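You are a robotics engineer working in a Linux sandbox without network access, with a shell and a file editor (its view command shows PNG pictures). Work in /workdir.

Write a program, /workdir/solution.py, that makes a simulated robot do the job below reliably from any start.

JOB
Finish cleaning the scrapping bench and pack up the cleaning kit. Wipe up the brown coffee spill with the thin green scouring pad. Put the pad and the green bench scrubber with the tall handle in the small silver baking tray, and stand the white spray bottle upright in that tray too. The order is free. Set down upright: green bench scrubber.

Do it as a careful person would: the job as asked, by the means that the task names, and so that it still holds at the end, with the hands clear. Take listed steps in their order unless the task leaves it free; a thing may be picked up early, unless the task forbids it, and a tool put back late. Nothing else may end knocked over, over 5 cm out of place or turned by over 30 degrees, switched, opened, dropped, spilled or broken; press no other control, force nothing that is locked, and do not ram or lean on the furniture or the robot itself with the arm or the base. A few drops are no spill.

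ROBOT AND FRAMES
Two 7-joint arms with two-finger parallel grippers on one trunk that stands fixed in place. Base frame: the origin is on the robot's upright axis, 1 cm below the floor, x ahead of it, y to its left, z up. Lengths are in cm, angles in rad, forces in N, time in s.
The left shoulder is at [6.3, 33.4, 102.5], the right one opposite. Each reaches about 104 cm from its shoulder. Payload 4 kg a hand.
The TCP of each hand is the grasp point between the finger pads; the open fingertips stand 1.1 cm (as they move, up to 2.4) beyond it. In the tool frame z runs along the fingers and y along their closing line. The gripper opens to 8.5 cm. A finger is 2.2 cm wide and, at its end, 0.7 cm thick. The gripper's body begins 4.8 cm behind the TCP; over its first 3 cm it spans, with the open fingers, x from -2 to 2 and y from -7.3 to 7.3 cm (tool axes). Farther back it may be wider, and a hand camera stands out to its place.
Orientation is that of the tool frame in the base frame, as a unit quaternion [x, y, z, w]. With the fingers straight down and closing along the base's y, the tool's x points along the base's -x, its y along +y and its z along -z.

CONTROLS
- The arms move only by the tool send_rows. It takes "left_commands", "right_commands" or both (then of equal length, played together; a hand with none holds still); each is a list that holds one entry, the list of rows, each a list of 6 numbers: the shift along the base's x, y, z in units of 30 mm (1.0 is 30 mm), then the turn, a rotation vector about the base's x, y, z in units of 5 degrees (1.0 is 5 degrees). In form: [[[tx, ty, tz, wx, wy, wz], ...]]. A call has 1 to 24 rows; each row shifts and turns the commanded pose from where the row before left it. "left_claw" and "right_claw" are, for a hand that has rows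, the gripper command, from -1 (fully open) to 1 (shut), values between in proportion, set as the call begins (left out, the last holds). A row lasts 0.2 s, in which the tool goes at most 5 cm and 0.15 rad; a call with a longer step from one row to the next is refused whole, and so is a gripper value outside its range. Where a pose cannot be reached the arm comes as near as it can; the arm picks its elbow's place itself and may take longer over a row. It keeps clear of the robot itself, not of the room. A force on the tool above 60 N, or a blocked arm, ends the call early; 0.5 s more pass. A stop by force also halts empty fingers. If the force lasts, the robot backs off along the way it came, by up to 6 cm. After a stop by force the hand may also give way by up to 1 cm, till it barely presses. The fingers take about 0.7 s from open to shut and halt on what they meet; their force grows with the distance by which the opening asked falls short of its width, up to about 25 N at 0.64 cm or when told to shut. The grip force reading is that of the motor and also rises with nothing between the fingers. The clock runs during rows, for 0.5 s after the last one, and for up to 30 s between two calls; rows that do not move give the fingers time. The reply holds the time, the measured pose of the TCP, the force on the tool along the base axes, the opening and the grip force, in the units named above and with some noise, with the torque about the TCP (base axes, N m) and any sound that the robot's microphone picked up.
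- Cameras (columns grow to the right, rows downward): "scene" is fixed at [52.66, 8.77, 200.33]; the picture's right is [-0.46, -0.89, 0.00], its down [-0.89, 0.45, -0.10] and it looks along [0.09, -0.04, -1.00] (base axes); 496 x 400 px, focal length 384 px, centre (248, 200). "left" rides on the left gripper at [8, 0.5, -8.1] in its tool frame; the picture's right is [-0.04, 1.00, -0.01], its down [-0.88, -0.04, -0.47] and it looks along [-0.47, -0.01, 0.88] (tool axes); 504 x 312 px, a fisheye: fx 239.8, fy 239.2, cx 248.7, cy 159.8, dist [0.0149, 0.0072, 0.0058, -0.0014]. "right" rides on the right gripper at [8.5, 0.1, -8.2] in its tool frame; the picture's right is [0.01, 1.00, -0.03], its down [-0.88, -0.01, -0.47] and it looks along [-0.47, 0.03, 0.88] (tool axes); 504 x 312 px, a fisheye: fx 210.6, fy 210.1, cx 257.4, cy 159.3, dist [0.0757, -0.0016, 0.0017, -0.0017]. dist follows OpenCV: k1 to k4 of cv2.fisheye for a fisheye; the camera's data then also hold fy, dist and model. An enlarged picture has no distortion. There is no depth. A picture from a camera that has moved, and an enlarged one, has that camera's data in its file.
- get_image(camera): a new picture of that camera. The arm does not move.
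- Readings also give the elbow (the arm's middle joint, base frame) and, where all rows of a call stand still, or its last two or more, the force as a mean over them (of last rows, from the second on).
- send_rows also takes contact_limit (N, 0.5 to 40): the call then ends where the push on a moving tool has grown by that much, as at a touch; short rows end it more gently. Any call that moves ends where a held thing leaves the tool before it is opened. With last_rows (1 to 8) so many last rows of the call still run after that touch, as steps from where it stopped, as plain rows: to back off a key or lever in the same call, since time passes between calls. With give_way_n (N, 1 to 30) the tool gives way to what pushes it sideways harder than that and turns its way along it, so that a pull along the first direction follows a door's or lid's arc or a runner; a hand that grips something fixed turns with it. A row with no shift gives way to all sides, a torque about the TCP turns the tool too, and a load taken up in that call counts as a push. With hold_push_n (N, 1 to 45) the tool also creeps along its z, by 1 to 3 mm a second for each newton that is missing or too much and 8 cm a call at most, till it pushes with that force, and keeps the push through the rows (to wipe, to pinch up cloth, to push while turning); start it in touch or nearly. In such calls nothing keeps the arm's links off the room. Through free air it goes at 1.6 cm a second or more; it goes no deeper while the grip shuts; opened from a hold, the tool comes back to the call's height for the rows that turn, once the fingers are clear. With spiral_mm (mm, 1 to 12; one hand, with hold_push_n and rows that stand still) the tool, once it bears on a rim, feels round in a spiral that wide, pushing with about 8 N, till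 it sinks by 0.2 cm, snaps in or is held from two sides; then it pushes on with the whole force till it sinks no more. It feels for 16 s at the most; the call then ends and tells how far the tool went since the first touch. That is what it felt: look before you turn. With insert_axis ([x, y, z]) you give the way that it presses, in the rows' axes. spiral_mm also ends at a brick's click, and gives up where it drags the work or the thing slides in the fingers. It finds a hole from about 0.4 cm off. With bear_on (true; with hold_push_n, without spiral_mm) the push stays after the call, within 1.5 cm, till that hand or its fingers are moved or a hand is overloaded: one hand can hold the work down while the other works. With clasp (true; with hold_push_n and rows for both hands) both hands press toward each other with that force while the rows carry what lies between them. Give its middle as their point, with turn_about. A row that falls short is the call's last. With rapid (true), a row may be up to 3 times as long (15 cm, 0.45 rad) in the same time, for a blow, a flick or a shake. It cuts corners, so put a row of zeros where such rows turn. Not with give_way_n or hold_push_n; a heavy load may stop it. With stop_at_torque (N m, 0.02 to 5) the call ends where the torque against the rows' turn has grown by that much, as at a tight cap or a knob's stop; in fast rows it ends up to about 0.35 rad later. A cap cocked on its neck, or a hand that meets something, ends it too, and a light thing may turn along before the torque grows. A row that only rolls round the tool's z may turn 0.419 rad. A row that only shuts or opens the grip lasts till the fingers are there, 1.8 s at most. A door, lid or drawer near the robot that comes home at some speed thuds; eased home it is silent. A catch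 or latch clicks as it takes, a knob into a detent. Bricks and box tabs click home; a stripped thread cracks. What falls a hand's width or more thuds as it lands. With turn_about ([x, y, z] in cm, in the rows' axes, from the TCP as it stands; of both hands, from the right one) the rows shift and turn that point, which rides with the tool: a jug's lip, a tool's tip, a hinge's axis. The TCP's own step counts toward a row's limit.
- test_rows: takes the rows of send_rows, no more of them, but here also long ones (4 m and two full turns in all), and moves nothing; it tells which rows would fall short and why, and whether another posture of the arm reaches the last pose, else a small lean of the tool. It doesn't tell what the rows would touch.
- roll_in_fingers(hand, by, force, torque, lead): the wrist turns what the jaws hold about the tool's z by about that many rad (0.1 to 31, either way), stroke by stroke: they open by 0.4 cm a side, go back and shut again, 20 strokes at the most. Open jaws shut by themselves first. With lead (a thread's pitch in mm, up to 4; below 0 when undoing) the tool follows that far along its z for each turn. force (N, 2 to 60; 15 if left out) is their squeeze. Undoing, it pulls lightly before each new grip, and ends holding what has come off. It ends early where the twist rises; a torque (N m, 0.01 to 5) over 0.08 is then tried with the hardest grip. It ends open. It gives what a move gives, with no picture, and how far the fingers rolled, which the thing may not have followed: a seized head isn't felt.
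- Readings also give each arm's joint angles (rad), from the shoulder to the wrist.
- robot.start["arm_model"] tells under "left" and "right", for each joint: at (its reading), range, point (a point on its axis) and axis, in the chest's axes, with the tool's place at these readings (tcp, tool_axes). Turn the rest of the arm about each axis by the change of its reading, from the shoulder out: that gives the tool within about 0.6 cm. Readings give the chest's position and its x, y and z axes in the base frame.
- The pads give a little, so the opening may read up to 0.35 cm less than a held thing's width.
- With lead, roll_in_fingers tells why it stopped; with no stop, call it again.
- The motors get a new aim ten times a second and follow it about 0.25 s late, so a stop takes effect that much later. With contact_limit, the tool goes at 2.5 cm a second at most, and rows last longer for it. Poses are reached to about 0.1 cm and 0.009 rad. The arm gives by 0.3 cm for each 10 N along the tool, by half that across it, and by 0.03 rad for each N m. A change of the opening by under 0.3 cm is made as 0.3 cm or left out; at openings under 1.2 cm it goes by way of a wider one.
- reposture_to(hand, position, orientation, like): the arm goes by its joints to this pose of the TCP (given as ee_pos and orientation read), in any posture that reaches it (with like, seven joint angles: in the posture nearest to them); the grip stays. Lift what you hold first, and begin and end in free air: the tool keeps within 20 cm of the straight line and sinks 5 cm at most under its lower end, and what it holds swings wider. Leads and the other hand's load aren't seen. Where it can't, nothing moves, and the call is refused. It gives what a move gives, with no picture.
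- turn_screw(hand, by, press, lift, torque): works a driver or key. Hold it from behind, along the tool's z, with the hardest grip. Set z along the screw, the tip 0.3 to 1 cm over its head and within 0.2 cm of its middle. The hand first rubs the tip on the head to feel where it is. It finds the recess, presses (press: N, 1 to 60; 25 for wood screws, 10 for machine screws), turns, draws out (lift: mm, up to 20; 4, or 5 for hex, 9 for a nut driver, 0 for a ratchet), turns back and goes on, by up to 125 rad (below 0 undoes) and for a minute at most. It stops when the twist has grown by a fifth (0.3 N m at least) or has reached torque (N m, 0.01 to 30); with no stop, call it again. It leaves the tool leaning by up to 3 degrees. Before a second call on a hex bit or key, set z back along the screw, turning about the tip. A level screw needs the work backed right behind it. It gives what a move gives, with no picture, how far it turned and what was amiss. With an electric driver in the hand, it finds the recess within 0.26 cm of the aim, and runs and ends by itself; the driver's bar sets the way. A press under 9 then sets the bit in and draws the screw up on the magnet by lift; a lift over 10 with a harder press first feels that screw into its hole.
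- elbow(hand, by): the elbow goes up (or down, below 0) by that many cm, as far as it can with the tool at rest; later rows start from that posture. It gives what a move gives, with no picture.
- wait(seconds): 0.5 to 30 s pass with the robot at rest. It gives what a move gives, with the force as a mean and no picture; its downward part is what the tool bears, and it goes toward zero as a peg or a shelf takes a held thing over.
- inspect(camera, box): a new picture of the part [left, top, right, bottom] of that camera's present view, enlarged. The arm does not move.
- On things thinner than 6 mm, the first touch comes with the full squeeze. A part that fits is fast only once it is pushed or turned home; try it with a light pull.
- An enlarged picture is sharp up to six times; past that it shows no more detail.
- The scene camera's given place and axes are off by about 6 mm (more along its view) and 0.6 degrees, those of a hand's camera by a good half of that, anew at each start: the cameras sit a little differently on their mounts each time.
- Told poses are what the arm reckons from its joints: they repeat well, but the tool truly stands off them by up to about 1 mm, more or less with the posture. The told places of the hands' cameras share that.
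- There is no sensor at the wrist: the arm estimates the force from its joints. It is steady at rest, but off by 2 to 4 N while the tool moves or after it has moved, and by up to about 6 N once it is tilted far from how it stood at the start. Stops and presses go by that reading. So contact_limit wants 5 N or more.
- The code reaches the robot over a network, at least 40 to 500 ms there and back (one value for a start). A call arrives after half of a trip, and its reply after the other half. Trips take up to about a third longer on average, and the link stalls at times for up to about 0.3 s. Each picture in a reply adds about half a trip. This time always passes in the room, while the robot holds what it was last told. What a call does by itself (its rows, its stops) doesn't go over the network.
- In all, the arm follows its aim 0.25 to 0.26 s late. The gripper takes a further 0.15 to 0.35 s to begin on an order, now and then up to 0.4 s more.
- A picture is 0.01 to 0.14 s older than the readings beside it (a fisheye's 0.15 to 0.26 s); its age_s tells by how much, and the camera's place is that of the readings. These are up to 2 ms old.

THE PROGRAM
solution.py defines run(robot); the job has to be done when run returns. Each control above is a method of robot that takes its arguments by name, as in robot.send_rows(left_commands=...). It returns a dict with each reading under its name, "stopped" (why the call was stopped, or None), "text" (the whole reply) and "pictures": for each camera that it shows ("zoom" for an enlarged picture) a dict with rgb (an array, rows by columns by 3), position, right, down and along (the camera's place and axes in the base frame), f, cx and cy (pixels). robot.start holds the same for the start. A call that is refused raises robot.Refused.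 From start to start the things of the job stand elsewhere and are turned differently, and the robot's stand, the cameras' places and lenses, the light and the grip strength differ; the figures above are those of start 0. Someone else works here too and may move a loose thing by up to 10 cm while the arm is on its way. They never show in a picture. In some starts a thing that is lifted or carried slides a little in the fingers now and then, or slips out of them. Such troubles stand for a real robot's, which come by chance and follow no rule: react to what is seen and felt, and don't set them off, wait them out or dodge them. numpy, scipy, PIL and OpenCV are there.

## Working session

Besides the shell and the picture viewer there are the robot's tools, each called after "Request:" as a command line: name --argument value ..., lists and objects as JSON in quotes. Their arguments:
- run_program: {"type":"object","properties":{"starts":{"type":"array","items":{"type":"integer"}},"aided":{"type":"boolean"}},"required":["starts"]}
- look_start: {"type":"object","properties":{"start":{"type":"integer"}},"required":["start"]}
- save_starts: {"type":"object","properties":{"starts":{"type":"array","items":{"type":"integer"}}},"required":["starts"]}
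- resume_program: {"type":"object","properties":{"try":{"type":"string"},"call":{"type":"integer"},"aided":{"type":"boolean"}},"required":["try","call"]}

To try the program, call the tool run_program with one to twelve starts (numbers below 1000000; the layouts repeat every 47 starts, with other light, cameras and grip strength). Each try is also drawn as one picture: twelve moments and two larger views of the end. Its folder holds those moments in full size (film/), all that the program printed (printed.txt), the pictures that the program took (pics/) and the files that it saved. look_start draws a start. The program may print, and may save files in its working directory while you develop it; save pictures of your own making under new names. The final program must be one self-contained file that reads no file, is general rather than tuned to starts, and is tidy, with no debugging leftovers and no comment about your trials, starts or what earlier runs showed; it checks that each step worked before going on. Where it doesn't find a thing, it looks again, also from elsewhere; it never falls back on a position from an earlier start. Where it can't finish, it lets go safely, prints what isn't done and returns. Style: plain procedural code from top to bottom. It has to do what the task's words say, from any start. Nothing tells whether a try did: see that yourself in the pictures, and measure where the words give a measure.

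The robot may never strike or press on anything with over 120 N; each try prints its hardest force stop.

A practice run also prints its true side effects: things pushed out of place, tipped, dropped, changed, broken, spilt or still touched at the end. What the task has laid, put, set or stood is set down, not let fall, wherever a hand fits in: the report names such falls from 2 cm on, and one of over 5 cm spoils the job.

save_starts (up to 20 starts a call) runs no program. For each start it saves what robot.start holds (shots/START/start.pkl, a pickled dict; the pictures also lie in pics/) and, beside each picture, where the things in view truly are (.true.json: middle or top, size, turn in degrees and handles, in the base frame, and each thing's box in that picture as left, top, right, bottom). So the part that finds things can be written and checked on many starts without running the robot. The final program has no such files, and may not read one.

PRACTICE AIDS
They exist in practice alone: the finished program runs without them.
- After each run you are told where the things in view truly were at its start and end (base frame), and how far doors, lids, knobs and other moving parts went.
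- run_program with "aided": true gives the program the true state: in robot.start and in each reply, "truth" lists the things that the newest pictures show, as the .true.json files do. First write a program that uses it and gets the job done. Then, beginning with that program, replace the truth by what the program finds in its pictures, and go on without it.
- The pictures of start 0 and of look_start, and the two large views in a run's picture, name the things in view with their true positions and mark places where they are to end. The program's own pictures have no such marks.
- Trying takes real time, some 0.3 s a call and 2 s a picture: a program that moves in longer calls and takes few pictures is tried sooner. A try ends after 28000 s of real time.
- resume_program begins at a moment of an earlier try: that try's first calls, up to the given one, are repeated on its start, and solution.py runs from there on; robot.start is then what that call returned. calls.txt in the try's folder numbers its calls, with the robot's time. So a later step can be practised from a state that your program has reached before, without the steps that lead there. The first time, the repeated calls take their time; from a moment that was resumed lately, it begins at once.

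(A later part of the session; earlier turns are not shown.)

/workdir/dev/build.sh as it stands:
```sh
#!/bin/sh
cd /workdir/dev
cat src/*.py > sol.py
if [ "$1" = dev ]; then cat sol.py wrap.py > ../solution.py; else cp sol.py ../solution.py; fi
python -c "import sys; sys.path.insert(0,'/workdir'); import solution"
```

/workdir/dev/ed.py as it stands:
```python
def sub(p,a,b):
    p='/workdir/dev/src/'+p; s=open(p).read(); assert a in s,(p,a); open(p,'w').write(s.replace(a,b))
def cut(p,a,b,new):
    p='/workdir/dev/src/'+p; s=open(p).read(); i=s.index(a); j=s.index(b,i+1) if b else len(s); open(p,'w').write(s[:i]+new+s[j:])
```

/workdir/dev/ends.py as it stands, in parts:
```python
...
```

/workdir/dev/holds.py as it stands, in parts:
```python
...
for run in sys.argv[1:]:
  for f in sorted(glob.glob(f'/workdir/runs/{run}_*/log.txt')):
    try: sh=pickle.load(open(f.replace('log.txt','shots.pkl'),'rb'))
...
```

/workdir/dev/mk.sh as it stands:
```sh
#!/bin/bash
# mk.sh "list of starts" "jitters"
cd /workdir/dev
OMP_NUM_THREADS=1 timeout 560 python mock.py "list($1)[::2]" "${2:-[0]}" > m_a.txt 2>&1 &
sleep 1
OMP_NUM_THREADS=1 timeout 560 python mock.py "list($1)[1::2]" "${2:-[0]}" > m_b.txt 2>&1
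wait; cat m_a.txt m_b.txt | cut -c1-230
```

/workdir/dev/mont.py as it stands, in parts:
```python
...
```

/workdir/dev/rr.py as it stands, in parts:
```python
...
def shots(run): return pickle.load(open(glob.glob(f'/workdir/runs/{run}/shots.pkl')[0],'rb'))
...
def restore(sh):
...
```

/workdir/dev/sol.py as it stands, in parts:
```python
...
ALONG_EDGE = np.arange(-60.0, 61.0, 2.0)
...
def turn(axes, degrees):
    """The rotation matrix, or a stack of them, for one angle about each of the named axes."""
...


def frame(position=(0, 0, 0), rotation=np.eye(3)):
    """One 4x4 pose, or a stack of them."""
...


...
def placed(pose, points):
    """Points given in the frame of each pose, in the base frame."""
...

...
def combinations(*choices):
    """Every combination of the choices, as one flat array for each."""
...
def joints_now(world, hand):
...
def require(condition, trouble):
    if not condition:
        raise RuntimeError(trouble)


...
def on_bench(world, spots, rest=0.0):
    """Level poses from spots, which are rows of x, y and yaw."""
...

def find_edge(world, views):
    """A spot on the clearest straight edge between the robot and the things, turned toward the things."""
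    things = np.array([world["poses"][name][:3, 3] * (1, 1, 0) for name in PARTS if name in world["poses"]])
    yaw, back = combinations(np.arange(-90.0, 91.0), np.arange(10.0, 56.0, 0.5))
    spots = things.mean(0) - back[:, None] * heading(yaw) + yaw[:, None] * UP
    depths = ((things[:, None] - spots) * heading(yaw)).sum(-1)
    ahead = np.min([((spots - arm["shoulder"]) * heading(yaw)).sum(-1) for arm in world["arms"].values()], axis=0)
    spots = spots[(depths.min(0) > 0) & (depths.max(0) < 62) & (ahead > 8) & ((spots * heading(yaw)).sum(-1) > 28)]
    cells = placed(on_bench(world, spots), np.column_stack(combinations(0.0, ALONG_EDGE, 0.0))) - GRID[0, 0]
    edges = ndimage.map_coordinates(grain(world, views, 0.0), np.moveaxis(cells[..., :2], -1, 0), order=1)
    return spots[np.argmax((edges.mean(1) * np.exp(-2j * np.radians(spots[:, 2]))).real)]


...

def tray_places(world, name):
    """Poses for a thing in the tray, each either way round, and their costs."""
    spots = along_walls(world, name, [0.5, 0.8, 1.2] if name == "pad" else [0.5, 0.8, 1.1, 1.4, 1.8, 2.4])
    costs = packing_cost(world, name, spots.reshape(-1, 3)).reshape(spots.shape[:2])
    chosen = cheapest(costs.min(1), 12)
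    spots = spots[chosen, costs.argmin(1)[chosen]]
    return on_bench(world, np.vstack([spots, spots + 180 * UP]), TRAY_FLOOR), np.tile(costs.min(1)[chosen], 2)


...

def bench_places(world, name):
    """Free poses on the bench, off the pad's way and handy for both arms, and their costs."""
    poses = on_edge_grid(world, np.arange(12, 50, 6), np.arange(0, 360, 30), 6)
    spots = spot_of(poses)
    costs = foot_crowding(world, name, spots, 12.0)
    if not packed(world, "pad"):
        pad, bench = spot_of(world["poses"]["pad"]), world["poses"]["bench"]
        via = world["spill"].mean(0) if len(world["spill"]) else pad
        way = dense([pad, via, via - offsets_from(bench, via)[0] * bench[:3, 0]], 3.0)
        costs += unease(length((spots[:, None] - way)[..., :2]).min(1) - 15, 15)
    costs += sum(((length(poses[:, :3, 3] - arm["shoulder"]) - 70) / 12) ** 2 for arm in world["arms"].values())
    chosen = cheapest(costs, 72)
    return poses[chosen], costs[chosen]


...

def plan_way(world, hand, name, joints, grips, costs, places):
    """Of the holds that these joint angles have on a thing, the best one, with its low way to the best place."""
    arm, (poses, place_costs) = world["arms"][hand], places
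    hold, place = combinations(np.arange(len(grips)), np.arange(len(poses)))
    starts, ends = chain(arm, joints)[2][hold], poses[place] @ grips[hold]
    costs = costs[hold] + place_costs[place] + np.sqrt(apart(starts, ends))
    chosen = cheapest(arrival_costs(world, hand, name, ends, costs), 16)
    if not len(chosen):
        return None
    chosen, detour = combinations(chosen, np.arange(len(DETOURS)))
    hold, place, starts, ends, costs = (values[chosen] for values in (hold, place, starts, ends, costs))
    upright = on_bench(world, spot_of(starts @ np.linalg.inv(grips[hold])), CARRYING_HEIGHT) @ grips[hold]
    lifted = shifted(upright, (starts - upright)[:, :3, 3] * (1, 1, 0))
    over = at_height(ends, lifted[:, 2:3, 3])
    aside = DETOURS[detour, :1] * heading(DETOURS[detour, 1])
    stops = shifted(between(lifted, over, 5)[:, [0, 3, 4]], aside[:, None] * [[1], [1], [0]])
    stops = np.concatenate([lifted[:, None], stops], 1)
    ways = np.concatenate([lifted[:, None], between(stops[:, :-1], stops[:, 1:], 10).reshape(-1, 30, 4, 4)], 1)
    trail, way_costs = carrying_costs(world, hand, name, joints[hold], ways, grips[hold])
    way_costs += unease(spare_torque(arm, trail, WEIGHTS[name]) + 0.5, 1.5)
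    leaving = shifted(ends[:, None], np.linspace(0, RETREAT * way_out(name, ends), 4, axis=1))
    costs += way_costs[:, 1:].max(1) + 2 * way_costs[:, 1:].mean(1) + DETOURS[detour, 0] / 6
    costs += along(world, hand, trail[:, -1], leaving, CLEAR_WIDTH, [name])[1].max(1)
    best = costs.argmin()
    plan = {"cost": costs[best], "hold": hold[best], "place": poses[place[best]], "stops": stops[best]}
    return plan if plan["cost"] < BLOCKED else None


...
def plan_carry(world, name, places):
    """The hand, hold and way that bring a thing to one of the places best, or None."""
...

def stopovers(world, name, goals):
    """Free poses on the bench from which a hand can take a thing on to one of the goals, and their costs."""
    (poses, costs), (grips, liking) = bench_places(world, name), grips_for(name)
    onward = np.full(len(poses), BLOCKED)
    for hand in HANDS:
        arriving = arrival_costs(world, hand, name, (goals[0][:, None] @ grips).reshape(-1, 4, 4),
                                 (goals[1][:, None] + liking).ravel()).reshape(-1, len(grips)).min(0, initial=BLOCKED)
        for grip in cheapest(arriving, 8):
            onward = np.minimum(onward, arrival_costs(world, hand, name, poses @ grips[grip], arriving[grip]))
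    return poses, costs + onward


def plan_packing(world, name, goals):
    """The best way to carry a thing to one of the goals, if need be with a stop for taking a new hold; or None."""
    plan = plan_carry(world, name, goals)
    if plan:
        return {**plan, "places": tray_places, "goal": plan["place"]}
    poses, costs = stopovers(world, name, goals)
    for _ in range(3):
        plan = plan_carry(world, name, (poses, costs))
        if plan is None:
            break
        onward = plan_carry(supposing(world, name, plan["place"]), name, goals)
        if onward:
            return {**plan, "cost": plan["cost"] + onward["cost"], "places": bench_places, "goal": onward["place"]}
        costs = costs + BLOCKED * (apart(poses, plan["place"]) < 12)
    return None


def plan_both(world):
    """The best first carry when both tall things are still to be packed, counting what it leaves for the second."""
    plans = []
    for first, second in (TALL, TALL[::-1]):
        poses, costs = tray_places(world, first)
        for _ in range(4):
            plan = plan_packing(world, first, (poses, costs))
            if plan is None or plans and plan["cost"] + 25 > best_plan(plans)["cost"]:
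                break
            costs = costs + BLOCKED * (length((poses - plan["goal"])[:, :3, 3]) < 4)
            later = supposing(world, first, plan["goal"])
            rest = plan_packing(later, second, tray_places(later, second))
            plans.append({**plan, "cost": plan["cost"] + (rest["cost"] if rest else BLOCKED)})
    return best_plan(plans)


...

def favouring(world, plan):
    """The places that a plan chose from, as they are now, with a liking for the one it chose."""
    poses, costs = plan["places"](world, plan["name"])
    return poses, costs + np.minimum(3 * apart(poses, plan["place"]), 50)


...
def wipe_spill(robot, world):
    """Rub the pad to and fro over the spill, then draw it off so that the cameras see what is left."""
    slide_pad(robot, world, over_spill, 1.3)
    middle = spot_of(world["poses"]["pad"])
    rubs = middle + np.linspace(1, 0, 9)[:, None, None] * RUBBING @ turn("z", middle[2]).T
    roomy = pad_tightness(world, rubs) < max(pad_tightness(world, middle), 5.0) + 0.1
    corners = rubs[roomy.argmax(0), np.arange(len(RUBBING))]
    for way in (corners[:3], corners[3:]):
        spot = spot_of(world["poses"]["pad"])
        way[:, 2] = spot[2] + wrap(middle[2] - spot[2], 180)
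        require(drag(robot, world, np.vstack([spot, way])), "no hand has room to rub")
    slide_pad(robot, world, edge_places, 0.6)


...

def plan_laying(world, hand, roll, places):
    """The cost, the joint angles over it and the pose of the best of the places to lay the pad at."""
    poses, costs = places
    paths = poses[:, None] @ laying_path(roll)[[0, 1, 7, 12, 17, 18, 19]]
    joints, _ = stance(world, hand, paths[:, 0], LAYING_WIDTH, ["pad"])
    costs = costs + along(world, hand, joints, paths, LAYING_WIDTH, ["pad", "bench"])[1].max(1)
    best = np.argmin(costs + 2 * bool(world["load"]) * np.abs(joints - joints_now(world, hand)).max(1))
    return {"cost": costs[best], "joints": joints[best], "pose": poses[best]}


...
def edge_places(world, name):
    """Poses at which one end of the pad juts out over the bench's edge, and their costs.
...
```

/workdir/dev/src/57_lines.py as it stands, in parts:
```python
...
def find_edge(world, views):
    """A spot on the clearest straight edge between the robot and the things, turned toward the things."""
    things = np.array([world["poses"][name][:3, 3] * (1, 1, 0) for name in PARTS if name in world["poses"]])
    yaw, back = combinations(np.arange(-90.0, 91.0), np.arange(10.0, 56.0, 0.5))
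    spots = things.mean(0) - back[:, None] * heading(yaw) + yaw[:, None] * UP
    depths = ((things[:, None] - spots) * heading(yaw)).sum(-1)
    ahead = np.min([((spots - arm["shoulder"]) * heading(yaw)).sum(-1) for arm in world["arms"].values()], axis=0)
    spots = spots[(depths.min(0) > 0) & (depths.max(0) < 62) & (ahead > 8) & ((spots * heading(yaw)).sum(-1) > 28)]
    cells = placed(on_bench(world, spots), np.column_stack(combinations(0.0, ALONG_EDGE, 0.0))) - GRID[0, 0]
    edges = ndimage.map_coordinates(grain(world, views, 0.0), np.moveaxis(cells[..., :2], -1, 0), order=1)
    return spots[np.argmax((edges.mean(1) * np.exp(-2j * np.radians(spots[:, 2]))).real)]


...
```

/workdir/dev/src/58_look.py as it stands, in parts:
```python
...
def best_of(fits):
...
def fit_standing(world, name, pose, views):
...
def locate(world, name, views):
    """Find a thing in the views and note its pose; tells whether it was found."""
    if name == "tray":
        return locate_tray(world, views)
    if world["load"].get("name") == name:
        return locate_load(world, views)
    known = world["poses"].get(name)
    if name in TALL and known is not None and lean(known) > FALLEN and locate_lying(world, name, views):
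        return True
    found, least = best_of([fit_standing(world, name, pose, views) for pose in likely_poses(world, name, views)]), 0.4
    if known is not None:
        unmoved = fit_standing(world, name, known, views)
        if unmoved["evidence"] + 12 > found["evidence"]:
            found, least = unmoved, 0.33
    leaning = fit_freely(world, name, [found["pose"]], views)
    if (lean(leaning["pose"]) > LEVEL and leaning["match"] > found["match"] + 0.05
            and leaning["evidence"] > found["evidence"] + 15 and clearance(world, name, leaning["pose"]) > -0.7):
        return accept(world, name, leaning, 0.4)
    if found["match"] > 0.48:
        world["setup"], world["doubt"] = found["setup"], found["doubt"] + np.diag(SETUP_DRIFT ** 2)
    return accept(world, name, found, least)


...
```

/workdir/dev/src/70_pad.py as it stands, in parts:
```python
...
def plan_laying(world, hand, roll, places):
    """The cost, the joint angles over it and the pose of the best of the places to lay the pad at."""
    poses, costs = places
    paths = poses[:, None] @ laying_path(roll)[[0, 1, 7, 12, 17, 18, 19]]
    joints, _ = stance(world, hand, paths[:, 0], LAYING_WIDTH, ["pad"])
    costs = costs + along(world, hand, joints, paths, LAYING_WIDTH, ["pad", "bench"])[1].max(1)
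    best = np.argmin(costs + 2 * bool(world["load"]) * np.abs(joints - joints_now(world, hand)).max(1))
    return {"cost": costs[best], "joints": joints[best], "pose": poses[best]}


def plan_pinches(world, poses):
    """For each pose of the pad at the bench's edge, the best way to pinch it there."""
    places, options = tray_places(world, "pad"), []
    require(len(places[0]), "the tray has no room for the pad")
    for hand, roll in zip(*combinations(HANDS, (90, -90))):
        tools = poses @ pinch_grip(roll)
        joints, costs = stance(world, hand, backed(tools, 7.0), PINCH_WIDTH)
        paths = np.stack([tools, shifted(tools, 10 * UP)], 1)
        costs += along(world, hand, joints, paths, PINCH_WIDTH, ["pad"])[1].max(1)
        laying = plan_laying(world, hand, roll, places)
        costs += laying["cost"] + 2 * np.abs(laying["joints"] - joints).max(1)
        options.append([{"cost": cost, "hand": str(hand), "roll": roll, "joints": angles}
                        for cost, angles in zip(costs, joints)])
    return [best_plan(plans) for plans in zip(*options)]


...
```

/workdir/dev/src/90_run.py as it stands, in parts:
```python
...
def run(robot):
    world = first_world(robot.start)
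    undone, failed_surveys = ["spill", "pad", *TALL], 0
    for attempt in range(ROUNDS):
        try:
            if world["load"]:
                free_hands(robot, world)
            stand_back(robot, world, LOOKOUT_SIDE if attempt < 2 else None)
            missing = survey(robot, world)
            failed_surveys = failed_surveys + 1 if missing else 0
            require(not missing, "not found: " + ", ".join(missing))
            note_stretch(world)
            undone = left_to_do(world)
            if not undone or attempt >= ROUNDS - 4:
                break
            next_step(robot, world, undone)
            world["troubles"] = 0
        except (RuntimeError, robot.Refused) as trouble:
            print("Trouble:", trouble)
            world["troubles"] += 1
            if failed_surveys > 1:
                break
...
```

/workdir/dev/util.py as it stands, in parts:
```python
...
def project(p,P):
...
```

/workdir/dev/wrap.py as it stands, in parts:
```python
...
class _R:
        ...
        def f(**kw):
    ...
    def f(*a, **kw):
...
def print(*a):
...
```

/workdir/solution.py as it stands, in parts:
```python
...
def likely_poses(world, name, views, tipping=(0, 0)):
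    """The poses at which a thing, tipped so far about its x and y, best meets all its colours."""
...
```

View /tmp/v.png

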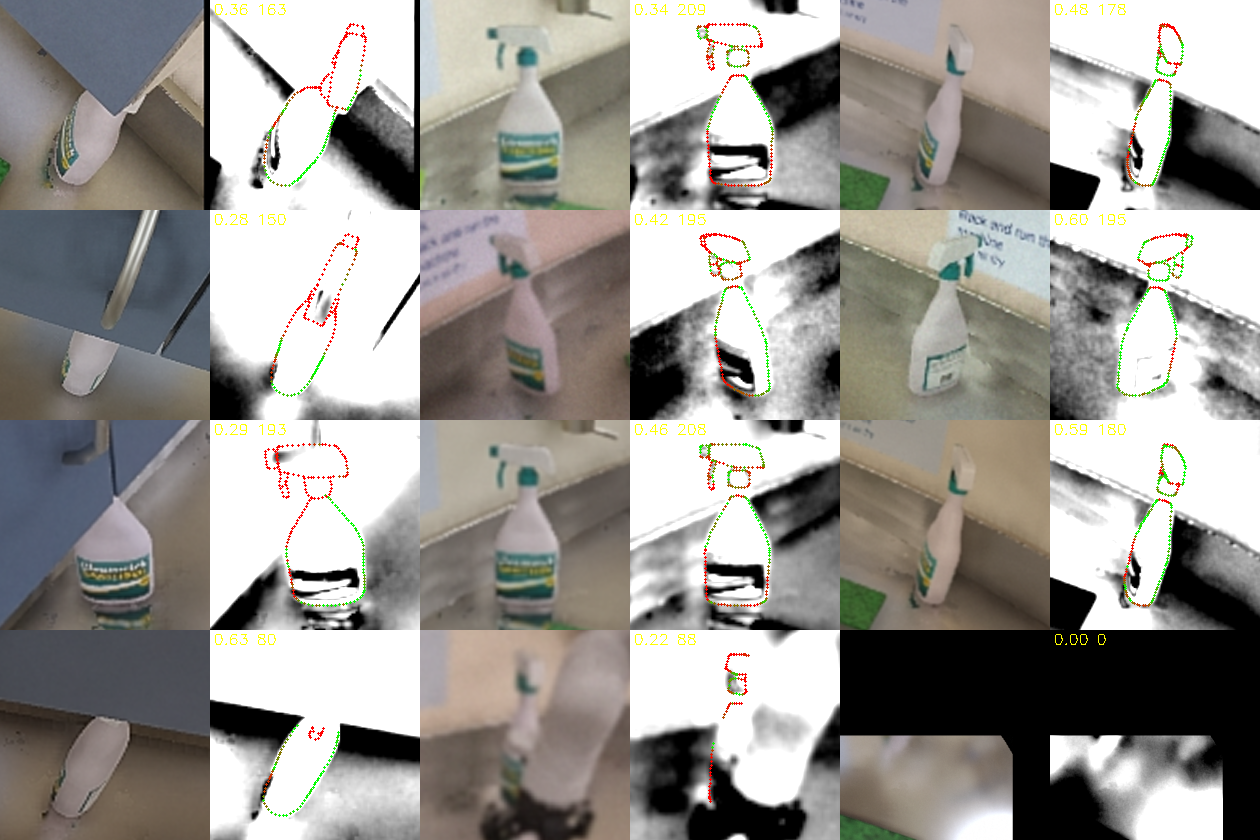

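```bash
cd /workdir/dev && cat > tq.py <<'P'
from ed import *
sub('58_look.py', """    found, least = best_of([fit_standing(world, name, pose, views) for pose in likely_poses(world, name, views)]), 0.4
    if known is not None:
        unmoved = fit_standing(world, name, known, views)
        if unmoved["evidence"] + 12 > found["evidence"]:
            found, least = unmoved, 0.33
""", """    found, least = best_of([fit_standing(world, name, pose, views) for pose in likely_poses(world, name, views)]), 0.33
    if known is not None:
        unmoved = fit_standing(world, name, known, views)
        found, least = (unmoved, least) if unmoved["evidence"] + 12 > found["evidence"] else (found, 0.4)
""")
P
python tq.py; ./build.sh; awk 'length>120' ../solution.py | wc -l; grep -n "print\|open(\|import " ../solution.py; grep -n "#" ../solution.py | cut -c1-150; wc ../solution.py; tail -5 ../solution.py
```

```text
0
7:import time
9:import cv2
10:import numpy as np
11:from scipy import ndimage
12:from scipy.linalg import block_diag
13:from scipy.spatial import ConvexHull
14:from scipy.spatial.transform import Rotation
1960:            print("Trouble:", trouble)
1965:        print("Not done:", "the spill is not wiped up" if name == "spill" else f"the {name} is not packed in the tray")
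1967:        print("Done: the spill is wiped up and the kit stands in the tray.")
33:# How far, and toward which bearing, the middle of a carry may leave the straight line.
44:# How much wider and lower the jaws go to get off a thing, try after try.
46:# Weights in N: of the things, and of the arm as it bears on its elbow, its wrist and its TCP.
56:# Half length and half width of each foot, and of the room inside the tray.
59:# Holds on the bottle's neck that keep the fingers under its trigger: the least and the most angle between the
60:# hand's side and the trigger's, the height, the tool's pitch, how far the TCP stays short of the neck, and a cost.
65:# A thing counts as level up to one lean and as fallen from another; the ways in which it may have tipped.
72:# How far off the setup may be at first: each camera's shift and turn on its mount, then the bench's height.
76:# Boxes (lowest corner, highest corner) to keep clear of, each in its owner's frame. A thing's frame
77:# lies under the middle of its foot; the bench's lies on its front edge, with x toward the wall.
92:# Balls round the arm: (share of the way along the bone, radius), and (x, y, z, radius) in the tool frame.
98:# What the things look like: convex parts of one colour, each wrapped round level sections
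99:# (z, middle x, half length, half width, roundness from 0 for a rectangle to 1 for an ellipse).
115:# Pairs of a bright and a dark line: round the tray (how far each lies outside its outline, and their height),
116:# and along the bench's edge (how far each lies behind it).
121:# Hue, the spread allowed round it, and the saturations at which a colour begins and is full.
125:# ---------------------------------------------------------------- geometry
211:# ---------------------------------------------------------------- arm kinematics
303:# ---------------------------------------------------------------- readings and straight moves
353:# ---------------------------------------------------------------- keeping clear
458:# ---------------------------------------------------------------- travel through free air
574:# ---------------------------------------------------------------- cameras
648:# ---------------------------------------------------------------- finding the things
749:            swelling = weights * pixel  # blur makes a whole outline look a pixel wider or narrower
809:# ---------------------------------------------------------------- finding the bench, the tray and the spill
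881:    rival = clarities[0] * (apart(poses[0], pose) > 1.2)  # any but the likeliest place has to show much more clearly
909:# ---------------------------------------------------------------- looking
1020:# ---------------------------------------------------------------- where things can stand
1122:# ---------------------------------------------------------------- planning to carry the scrubber and the bottle
1331:# ---------------------------------------------------------------- carrying the scrubber and the bottle
1530:# ---------------------------------------------------------------- sliding the pad
1695:# ---------------------------------------------------------------- putting the pad in the tray
1869:# ---------------------------------------------------------------- the job
  1967  12584 102501 ../solution.py
                break
    for name in undone:
        print("Not done:", "the spill is not wiped up" if name == "spill" else f"the {name} is not packed in the tray")
    if not undone:
        print("Done: the spill is wiped up and the kit stands in the tray.")
```

```bash
cd /workdir/dev && cat > tq.py <<'P'
from rr import *
import traceback
sh=shots('028_start161')[15]; w,v=restore(sh); print(w['load'].keys(), w['load'].get('name'))
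E=(np.zeros((0,4,4)),np.zeros(0)); l=w['load']; h,n=l['hand'],l['name']
def t(label,f):
    try: r=f(); print(label,'->',str(r)[:80].replace('\n',' '))
    except RuntimeError as e: print(label,'RuntimeError',e)
    except Exception: print(label,'CRASH',traceback.format_exc()[-300:])
keep=S.packing_cost; S.packing_cost=lambda w,n,s:np.full(len(s),5000.)
t('tray_places',lambda:S.tray_places(w,n))
t('favouring',lambda:S.favouring(w,{'places':S.tray_places,'name':n,'place':w['poses'][n]}))
t('plan_way',lambda:S.plan_way(w,h,n,joints_now(w,h)[None],l['grip'][None],np.zeros(1),S.tray_places(w,n)))
t('plan_laying',lambda:S.plan_laying(w,h,90,S.tray_places(w,'pad')))
w['load']={}
t('plan_packing',lambda:S.plan_packing(w,n,S.tray_places(w,n)))
t('plan_both',lambda:S.plan_both(w))
t('edge_places',lambda:S.edge_places(w,'pad'))
S.packing_cost=keep
keep=S.foot_crowding; S.foot_crowding=lambda w,n,s,x:np.full(s.shape[:-1],5000.)
t('bench_places',lambda:S.plan_carry(w,n,S.bench_places(w,n)))
t('stopovers',lambda:S.stopovers(w,n,S.tray_places(w,n)))
S.foot_crowding=keep
w2={**w,'poses':{'robot':frame(),'pad':frame((20,0,92)),'bottle':frame((120,0,92)),'scrubber':frame((60,90,92))}}
t('find_edge',lambda:S.find_edge(w2,v))
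P
python tq.py
```

```text
dict_keys(['hand', 'name', 'grip']) bottle
tray_places -> (array([], shape=(0, 4, 4), dtype=float64), array([], dtype=float64))
favouring -> (array([], shape=(0, 4, 4), dtype=float64), array([], dtype=float64))
plan_way -> None
plan_laying CRASH  return _wrapfunc(a, 'argmin', axis=axis, out=out, **kwds)
    return bound(*args, **kwds)
ValueError: attempt to get argmin of an empty sequence

plan_packing -> None
plan_both -> None
edge_places RuntimeError the tray has no room for the pad
bench_places -> None
stopovers -> (array([], shape=(0, 4, 4), dtype=float64), array([], dtype=float64))
find_edge CRASH  return _wrapfunc(a, 'argmax', axis=axis, out=out, **kwds)
    return bound(*args, **kwds)
ValueError: attempt to get argmax of an empty sequence
```

```bash
cd /workdir/dev && cp tq.py t21.py && cat > tq.py <<'P'
from ed import *
sub('70_pad.py', """    require(len(places[0]), "the tray has no room for the pad")
""", "")
sub('70_pad.py', """    poses, costs = places
    paths = poses[:, None] @ laying_path""", """    poses, costs = places
    require(len(poses), "the tray has no room for the pad")
    paths = poses[:, None] @ laying_path""")
sub('57_lines.py', """    cells = placed(on_bench(world, spots), np.column_stack(combinations(0.0, ALONG_EDGE""", """    require(len(spots), "the things found do not fit on one bench")
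    cells = placed(on_bench(world, spots), np.column_stack(combinations(0.0, ALONG_EDGE""")
sub('90_run.py', "except (RuntimeError, robot.Refused)", "except (RuntimeError, ValueError, robot.Refused)")
P
python tq.py; python t21.py; ./mk.sh "range(30)" "[3]" | sort -n | cut -c1-190; ./build.sh
```

```text
dict_keys(['hand', 'name', 'grip']) bottle
tray_places -> (array([], shape=(0, 4, 4), dtype=float64), array([], dtype=float64))
favouring -> (array([], shape=(0, 4, 4), dtype=float64), array([], dtype=float64))
plan_way -> None
plan_laying RuntimeError the tray has no room for the pad
plan_packing -> None
plan_both -> None
edge_places RuntimeError the tray has no room for the pad
bench_places -> None
stopovers -> (array([], shape=(0, 4, 4), dtype=float64), array([], dtype=float64))
find_edge RuntimeError the things found do not fit on one bench
0/3 t275 cpu10 pics96 drag71 gap1.2  | pad:l bot:r7 scr:l Done
1/3 t299 cpu11 pics97 drag84 gap1.2  | pad:l scr:l bot:l89 Done
2/3 t264 cpu10 pics90 drag64 gap0.5  | pad:l scr:l bot:r74 Done
3/3 t289 cpu10 pics100 drag84 gap1.2  | pad:r bot:r90 scr:r Done
4/3 t244 cpu11 pics93 drag74 gap0.5  | pad:l scr:l bot:r112 Done
5/3 t263 cpu9 pics98 drag68 gap1.2  | pad:l scr:l bot:r82 Done
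6/3 t265 cpu9 pics90 drag70 gap1.2  | pad:l bot:r97 scr:l Done
7/3 t259 cpu8 pics90 drag65 gap1.2  | pad:l scr:l bot:r7 Done
8/3 t290 cpu10 pics92 drag87 gap1.2  | pad:r bot:r97 scr:l Done
9/3 t266 cpu9 pics93 drag70 gap1.2  | pad:l bot:l142 scr:r Done
10/3 t282 cpu14 pics98 drag82 gap0.5  | pad:l scr:r bot:r97 Done
11/3 t350 cpu13 pics119 drag92 gap1.2 bot0.3 scr0.7 | bot:r0 pad:l bot:r7 scr:l Done
12/3 t293 cpu12 pics95 drag83 gap0.6  | pad:l scr:r bot:r97 Done
13/3 t257 cpu8 pics90 drag73 gap1.2  | pad:l bot:l157 scr:r Done
14/3 t247 cpu8 pics89 drag67 gap1.2 slide1.2 | pad:r bot:l142 scr:r Done
15/3 t312 cpu10 pics91 drag87 gap1.2  | pad:r scr:r bot:r22 Done
16/3 t269 cpu8 pics93 drag76 gap1.2  | pad:r bot:r82 scr:r Done
17/3 t279 cpu9 pics95 drag75 gap1.2  | pad:l bot:l82 scr:l Done
18/3 t306 cpu9 pics97 drag77 gap1.2  | pad:l bot:l82 scr:r Done
19/3 t276 cpu8 pics98 drag82 gap1.2  | pad:l bot:r157 scr:l Done
20/3 t242 cpu7 pics87 drag71 gap1.2  | pad:l bot:l127 scr:l Done
21/3 t280 cpu9 pics98 drag79 gap1.2  | pad:l scr:l bot:r112 Done
22/3 t254 cpu8 pics84 drag62 gap1.2  | pad:l bot:l142 scr:r Done
23/3 t289 cpu8 pics103 drag79 gap1.2  | pad:r bot:r105 scr:r Done
24/3 t259 cpu9 pics93 drag71 gap1.2  | pad:l scr:l bot:r120 Done
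25/3 t303 cpu8 pics97 drag86 gap1.2 slide0.2 | pad:l bot:r82 scr:l Done
26/3 t346 cpu14 pics122 drag96 gap1.2  | pad:l scr:l bot:r142 bot:l105 Done
27/3 t280 cpu9 pics92 drag75 gap1.2  | pad:r bot:l22 scr:r Done
28/3 t299 cpu8 pics102 drag100 gap1.2 LIMIT0.0 | pad:l bot:r97 scr:l Done
29/3 t256 cpu8 pics93 drag77 gap1.2  | pad:l bot:l127 scr:r Done
```

Request:
run_program --starts '[30,31,32,33,34,35,36]' --aided false

```text
start 30: the program ran to its end; ended at 355 s after 208 calls; force stops 0; side effects: none; picture: runs/029_start30/film.png
truly, at the start (base frame, cm): scouring pad middle [71.8, -10.6, 93.1], turned 6.0 degrees; baking tray middle [57.3, 16.7, 93.7], turned -97.0 degrees; bench scrubber middle [75.4, 41.7, 102.8], turned -36.0 degrees; sanitiser bottle middle [93.0, -34.9, 106.2], turned -54.0 degrees
truly, at the end (base frame, cm): scouring pad middle [53.9, 22.8, 93.5], turned 83.0 degrees; baking tray middle [57.3, 16.7, 93.7], turned -97.0 degrees; bench scrubber middle [56.4, 8.3, 103.2], turned -7.0 degrees; sanitiser bottle middle [63.7, 22.3, 106.6], turned 83.0 degrees; sanitiser bottle trigger middle [63.3, 18.6, 115.6], turned to -0.0 degrees (shut 0.0, open 20.0)
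truly, parts that move: mug cupboard right door turns from 0 (shut) to 105 (open) degrees: 14.7 at the start, 14.7 to 14.7 on the way, 14.7 at the end; sanitiser bottle trigger turns from 0 (shut) to 20 (open) degrees: -0 at the start, -0 to -0 on the way, -0 at the end
Done: the spill is wiped up and the kit stands in the tray.

start 31: the program ran to its end; ended at 415 s after 217 calls; force stops 0; side effects: none; picture: runs/029_start31/film.png
truly, at the start (base frame, cm): scouring pad middle [91.3, 4.3, 93.1], turned 149.0 degrees; baking tray middle [63.6, 15.4, 93.7], turned -103.0 degrees; bench scrubber middle [85.3, 29.3, 102.8], turned 71.0 degrees; sanitiser bottle middle [87.1, -20.6, 106.1], turned 123.0 degrees
truly, at the end (base frame, cm): scouring pad middle [59.7, 21.8, 93.5], turned -104.0 degrees; baking tray middle [61.5, 15.7, 93.7], turned -106.0 degrees; bench scrubber middle [61.3, 7.6, 103.2], turned 162.0 degrees; sanitiser bottle middle [68.8, 20.1, 106.5], turned 73.0 degrees; sanitiser bottle trigger middle [67.7, 16.5, 115.6], turned to -0.0 degrees (shut 0.0, open 20.0)
truly, parts that move: cloth cupboard right door turns from 0 (shut) to 105 (open) degrees: 16.6 at the start, 16.6 to 16.6 on the way, 16.6 at the end; mug cupboard left door turns from 0 (shut) to 105 (open) degrees: 0 at the start, 0 to 0 on the way, 0 at the end; sanitiser bottle trigger turns from 0 (shut) to 20 (open) degrees: -0 at the start, -0 to -0 on the way, -0 at the end
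Done: the spill is wiped up and the kit stands in the tray.

start 32: the program ran to its end; ended at 526 s after 293 calls; force stops 0; side effects: none; picture: runs/029_start32/film.png
truly, at the start (base frame, cm): scouring pad middle [86.2, 9.7, 91.8], turned 160.0 degrees; baking tray middle [57.8, 29.7, 92.4], turned 81.0 degrees; bench scrubber middle [88.4, 32.6, 101.5], turned 175.0 degrees; sanitiser bottle middle [98.6, -8.2, 104.9], turned 19.0 degrees
truly, at the end (base frame, cm): scouring pad middle [54.6, 35.8, 92.2], turned -99.0 degrees; baking tray middle [57.8, 29.7, 92.4], turned 81.0 degrees; bench scrubber middle [56.3, 21.4, 101.9], turned 171.0 degrees; sanitiser bottle middle [64.4, 34.7, 105.3], turned 80.0 degrees; sanitiser bottle trigger middle [63.7, 31.1, 114.3], turned to -0.0 degrees (shut 0.0, open 20.0)
truly, parts that move: mug cupboard right door turns from 0 (shut) to 105 (open) degrees: 20.7 at the start, 20.7 to 20.7 on the way, 20.7 at the end; sanitiser bottle trigger turns from 0 (shut) to 20 (open) degrees: -0 at the start, -0 to -0 on the way, -0 at the end
Trouble: the bottle slipped out of the fingers
Done: the spill is wiped up and the kit stands in the tray.

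start 33: the program ran to its end; ended at 381 s after 212 calls; force stops 0; side effects: none; picture: runs/029_start33/film.png
truly, at the start (base frame, cm): scouring pad middle [92.7, -7.8, 92.4], turned 67.0 degrees; baking tray middle [63.1, 22.0, 92.9], turned 53.0 degrees; bench scrubber middle [89.8, 15.5, 102.1], turned 59.0 degrees; sanitiser bottle middle [90.3, -27.9, 105.4], turned -135.0 degrees
truly, at the end (base frame, cm): scouring pad middle [63.0, 29.8, 92.7], turned 57.0 degrees; baking tray middle [63.2, 22.1, 92.9], turned 53.0 degrees; bench scrubber middle [58.5, 15.9, 102.5], turned -36.0 degrees; sanitiser bottle middle [71.8, 24.3, 105.8], turned -126.0 degrees; sanitiser bottle trigger middle [74.0, 27.3, 114.8], turned to -0.0 degrees (shut 0.0, open 20.0)
truly, parts that move: sanitiser bottle trigger turns from 0 (shut) to 20 (open) degrees: -0 at the start, -0 to -0 on the way, -0 at the end
Done: the spill is wiped up and the kit stands in the tray.

start 34: the program ran to its end; ended at 377 s after 190 calls; force stops 0; side effects: none; picture: runs/029_start34/film.png
truly, at the start (base frame, cm): scouring pad middle [71.7, -19.1, 93.3], turned -81.0 degrees; baking tray middle [61.8, 23.3, 93.9], turned 101.0 degrees; bench scrubber middle [87.0, 12.4, 103.0], turned 101.0 degrees; sanitiser bottle middle [94.8, -39.6, 106.4], turned 89.0 degrees
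truly, at the end (base frame, cm): scouring pad middle [58.8, 17.2, 93.7], turned -80.0 degrees; baking tray middle [61.8, 23.3, 93.9], turned 101.0 degrees; bench scrubber middle [60.4, 31.5, 103.4], turned -169.0 degrees; sanitiser bottle middle [68.5, 18.2, 106.8], turned 101.0 degrees; sanitiser bottle trigger middle [69.2, 14.6, 115.8], turned to -0.0 degrees (shut 0.0, open 20.0)
truly, parts that move: sanitiser bottle trigger turns from 0 (shut) to 20 (open) degrees: -0 at the start, -0 to -0 on the way, -0 at the end; rinse tap lever turns from 0 (shut) to 60 (open) degrees: -0 at the start, -0 to -0 on the way, -0 at the end
Done: the spill is wiped up and the kit stands in the tray.

start 35: the program ran to its end; ended at 355 s after 205 calls; force stops 0; side effects: none; picture: runs/029_start35/film.png
truly, at the start (base frame, cm): scouring pad middle [82.8, -16.2, 91.5], turned -171.0 degrees; baking tray middle [63.4, 21.7, 92.0], turned -104.0 degrees; bench scrubber middle [89.3, 17.7, 101.2], turned 167.0 degrees; sanitiser bottle middle [97.4, -2.2, 104.5], turned 85.0 degrees
truly, at the end (base frame, cm): scouring pad middle [60.7, 28.3, 91.9], turned -105.0 degrees; baking tray middle [63.4, 21.7, 92.0], turned -104.0 degrees; bench scrubber middle [61.3, 14.3, 101.6], turned 165.0 degrees; sanitiser bottle middle [70.4, 26.4, 104.9], turned 76.0 degrees; sanitiser bottle trigger middle [69.5, 22.9, 113.9], turned to -0.0 degrees (shut 0.0, open 20.0)
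truly, parts that move: sanitiser bottle trigger turns from 0 (shut) to 20 (open) degrees: -0 at the start, -0 to -0 on the way, -0 at the end
Done: the spill is wiped up and the kit stands in the tray.

start 36: the program ran to its end; ended at 406 s after 230 calls; force stops 0; side effects: none; picture: runs/029_start36/film.png
truly, at the start (base frame, cm): scouring pad middle [84.4, 17.2, 92.4], turned 141.0 degrees; baking tray middle [56.5, 20.0, 93.0], turned -169.0 degrees; bench scrubber middle [81.9, -6.7, 102.1], turned -131.0 degrees; sanitiser bottle middle [75.4, 48.3, 105.5], turned 40.0 degrees; sanitiser bottle trigger middle [72.6, 45.9, 114.5], turned to -0.0 degrees (shut 0.0, open 20.0)
truly, at the end (base frame, cm): scouring pad middle [59.9, 24.9, 92.8], turned -173.0 degrees; baking tray middle [54.9, 20.0, 93.0], turned -173.0 degrees; bench scrubber middle [46.6, 19.0, 102.5], turned -84.0 degrees; sanitiser bottle middle [63.0, 15.4, 105.9], turned 7.0 degrees; sanitiser bottle trigger middle [59.4, 15.0, 114.9], turned to -0.0 degrees (shut 0.0, open 20.0)
truly, parts that move: sanitiser bottle trigger turns from 0 (shut) to 20 (open) degrees: -0 at the start, -0 to -0 on the way, -0 at the end
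Done: the spill is wiped up and the kit stands in the tray.
```

```bash
cd /workdir/dev && python ends.py 029; head -5 ../runs/029_start31/calls.txt | cut -c1-250; ls ../runs/029_start31; cat ../runs/029_start31/pics/000_scene.json | head -c 600
```

```text
1 4.7 s reposture_to
2 11.1 s reposture_to
3 17.6 s reposture_to
4 18.1 s get_image
5 18.4 s get_image
calls.txt
film
film.png
pics
printed.txt
solution.py
{"position": [50.6, 33.94, 191.69], "right": [-0.8371, -0.547, 0.0], "down": [-0.4924, 0.7535, -0.4357], "along": [0.2383, -0.3647, -0.9001], "f": 425.9, "cx": 248.0, "cy": 200.0, "age_s": 0.059}
```

View /tmp/v.png

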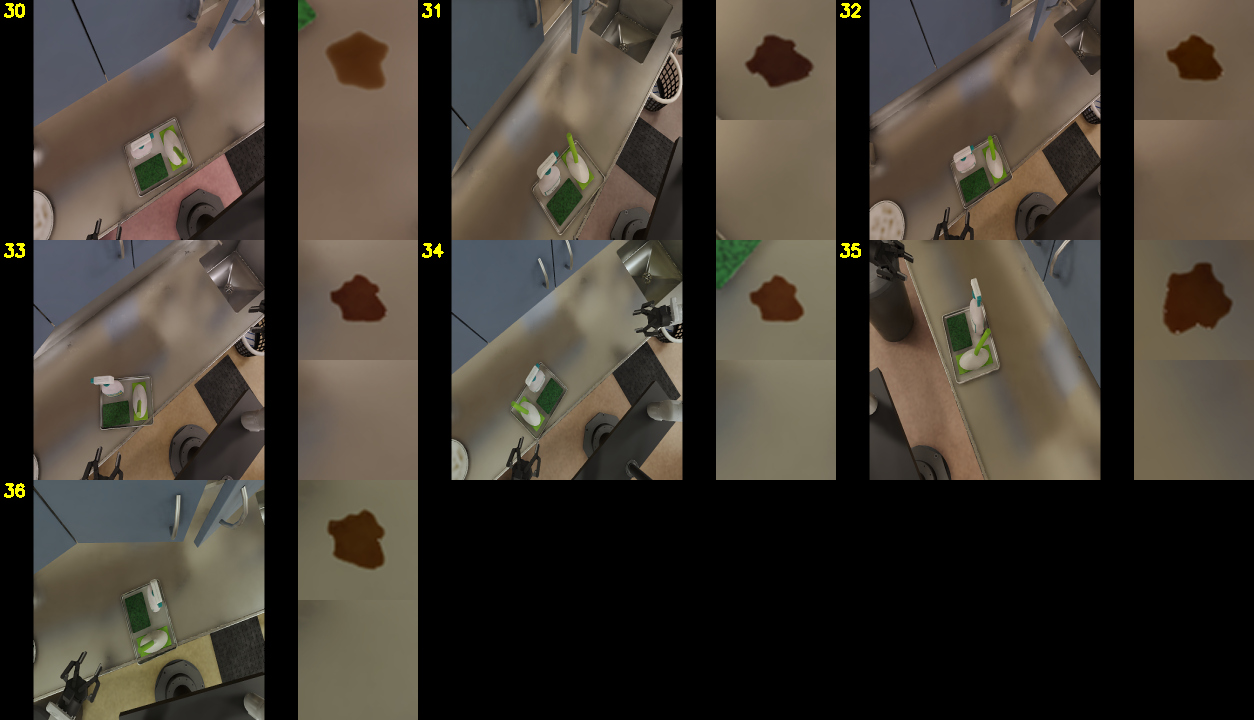

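```bash
cd /workdir/dev && cat > tray_film.py <<'P'
import sys,glob,json,cv2,numpy as np,util as U
from sol import *
d='/workdir/runs/'+sys.argv[1]; x,y,z,yaw=eval(sys.argv[2]); a,b=int(sys.argv[3]),int(sys.argv[4]); cam=sys.argv[5] if len(sys.argv)>5 else 'scene'; size=int(sys.argv[6]) if len(sys.argv)>6 else 180
P=frame((x,y,z),turn('z',yaw)); tiles=[]
for f in sorted(glob.glob(d+f'/pics/*_{cam}.png')):
    n=int(f.split('/')[-1][:3])
    if not a<=n<=b: continue
    p=json.load(open(f[:-3]+'json')); p={k:np.array(v) if isinstance(v,list) else v for k,v in p.items()}; im=cv2.imread(f)
    uv=U.project(p,placed(P,[(15,11,.8),(-15,11,.8),(-15,-11,.8),(15,-11,.8)])); c=np.clip((uv.min(0)+uv.max(0))/2,0,500); r=min(np.ptp(uv,axis=0).max()*.65,200); k=size/2/r
    t=cv2.warpAffine(im,np.array([[k,0,size/2-k*(c[0]-.5)],[0,k,size/2-k*(c[1]-.5)]]),(size,size),flags=cv2.INTER_CUBIC)
    for q in uv: cv2.circle(t,tuple(int(v) for v in (q-c)*k+size/2),2,(0,0,255),-1)
    cv2.putText(t,str(n),(2,14),0,.5,(0,255,255)); tiles.append(t)
m=1260//size; tiles+=[tiles[0]*0]*(-len(tiles)%m)
cv2.imwrite(sys.argv[7] if len(sys.argv)>7 else '/tmp/v.png',np.vstack([np.hstack(tiles[i:i+m]) for i in range(0,len(tiles),m)]))
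P
python tray_film.py 029_start31 "63.6,15.4,93.7,-103" 40 160 scene 180 /tmp/v.png; python tray_film.py 029_start36 "56.5,20,93,-169" 40 170 scene 180 /tmp/w.png
```

```text
(no output)
```

View /tmp/v.png

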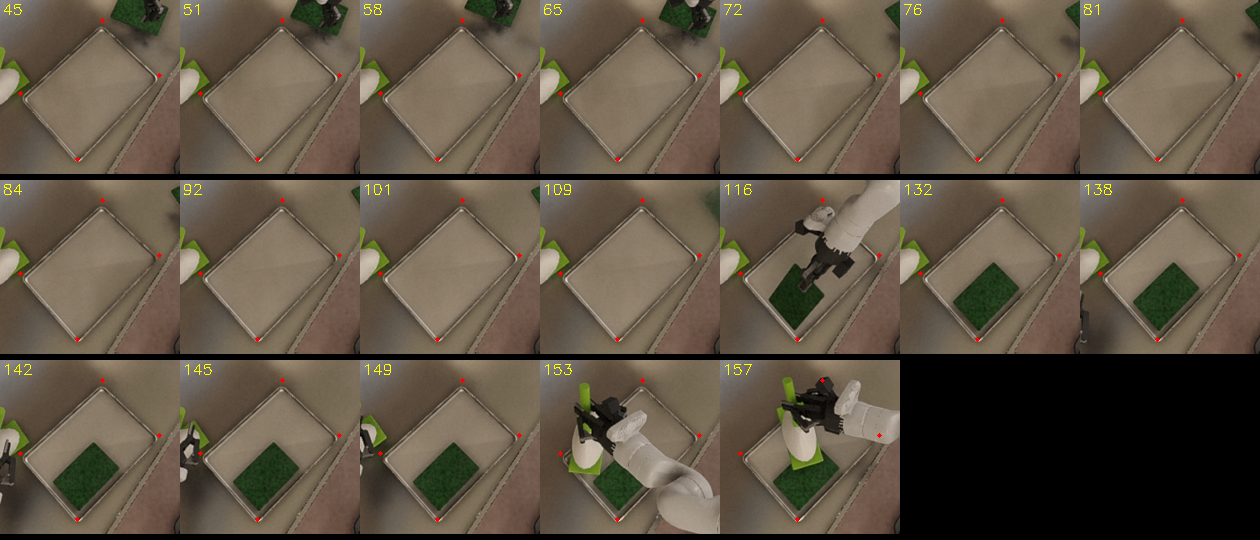

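View /tmp/w.png

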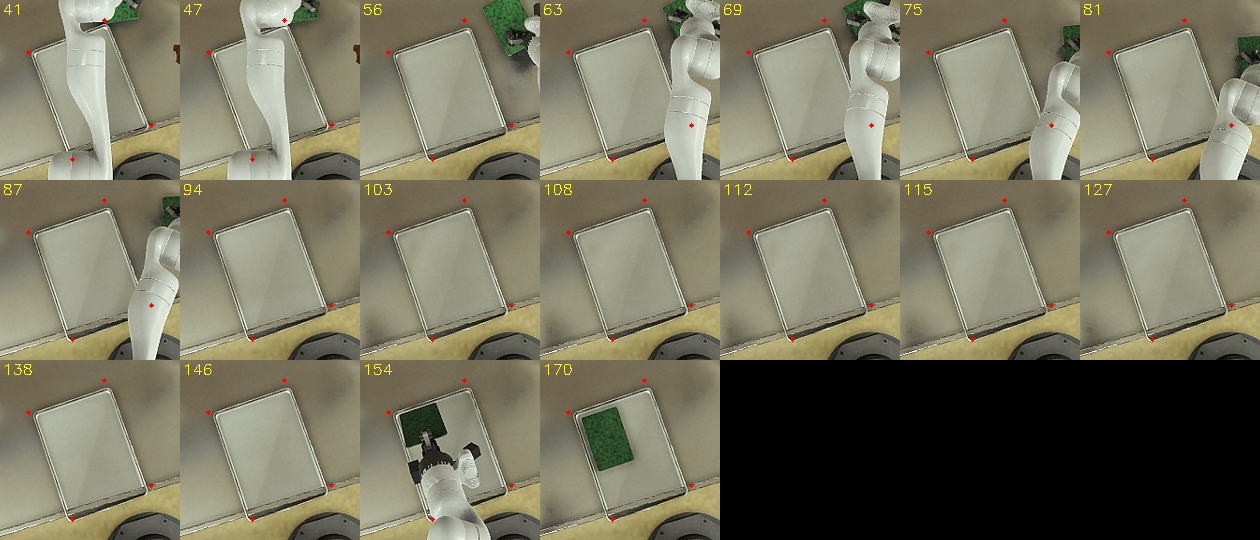

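```bash
cd /workdir/dev && sed -i 's/max()\*.65,200/max()*(.95 if size>200 else .65),200/' tray_film.py && python tray_film.py 029_start31 "63.6,15.4,93.7,-103" 0 52 scene 250 /tmp/v.png; python tray_film.py 029_start36 "56.5,20,93,-169" 0 57 scene 250 /tmp/w.png
```

```text
(no output)
```

View /tmp/v.png

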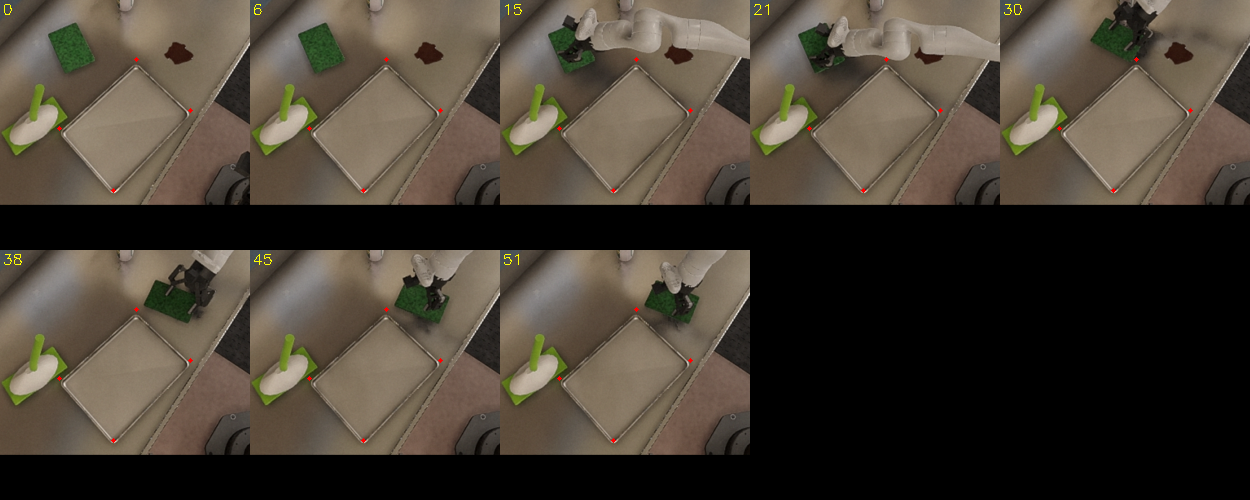

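View /tmp/w.png

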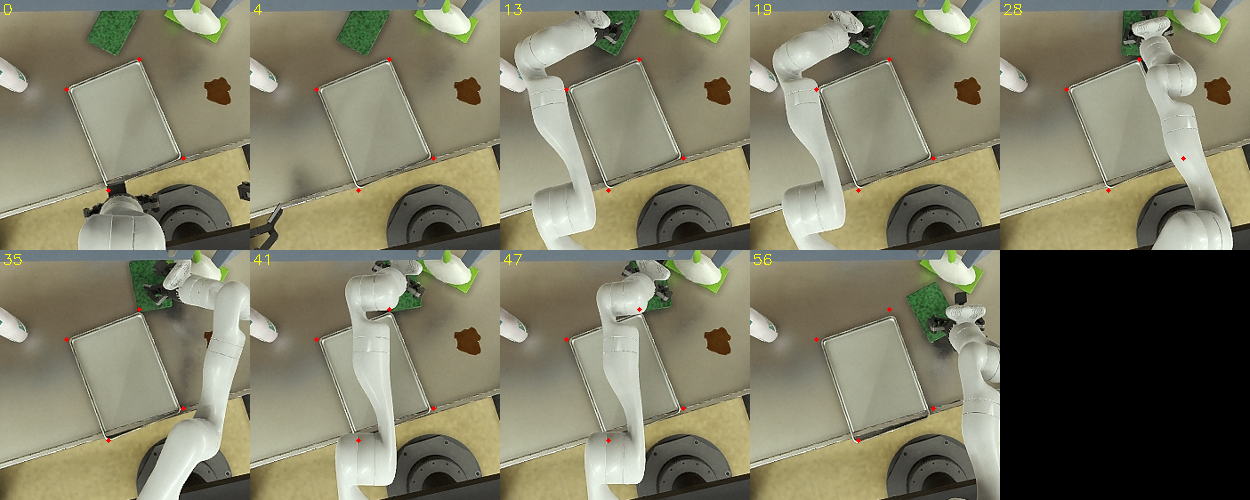

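```bash
cd /workdir/dev && python tray_film.py 029_start31 "63.6,15.4,93.7,-103" 149 230 scene 250 /tmp/v.png; sed -n 145,217p ../runs/029_start31/calls.txt | grep -v get_image | tr '\n' ';'
```

```text
145 295.6 s send_rows;148 298.2 s send_rows;151 305.1 s reposture_to;152 309.6 s reposture_to;153 314.2 s reposture_to;154 317.2 s reposture_to;155 318.6 s send_rows;156 320.1 s reposture_to;157 321.6 s reposture_to;161 326.7 s reposture_to;162 329.6 s reposture_to;163 332.2 s reposture_to;164 335.6 s reposture_to;168 342.6 s send_rows;171 346.4 s send_rows;174 349.1 s send_rows;175 350.2 s send_rows;176 356.4 s send_rows;177 357.2 s send_rows;181 361.5 s send_rows;185 368.2 s send_rows;189 373.9 s send_rows;193 379.5 s send_rows;197 383.2 s send_rows;198 385.0 s send_rows;199 387.2 s send_rows;200 388.9 s send_rows;201 389.8 s send_rows;202 391.8 s send_rows;205 394.4 s send_rows;208 398.4 s reposture_to;209 401.7 s reposture_to;210 406.1 s reposture_to;211 409.2 s reposture_to;212 410.5 s send_rows;213 412.0 s reposture_to;214 413.5 s reposture_to;
```

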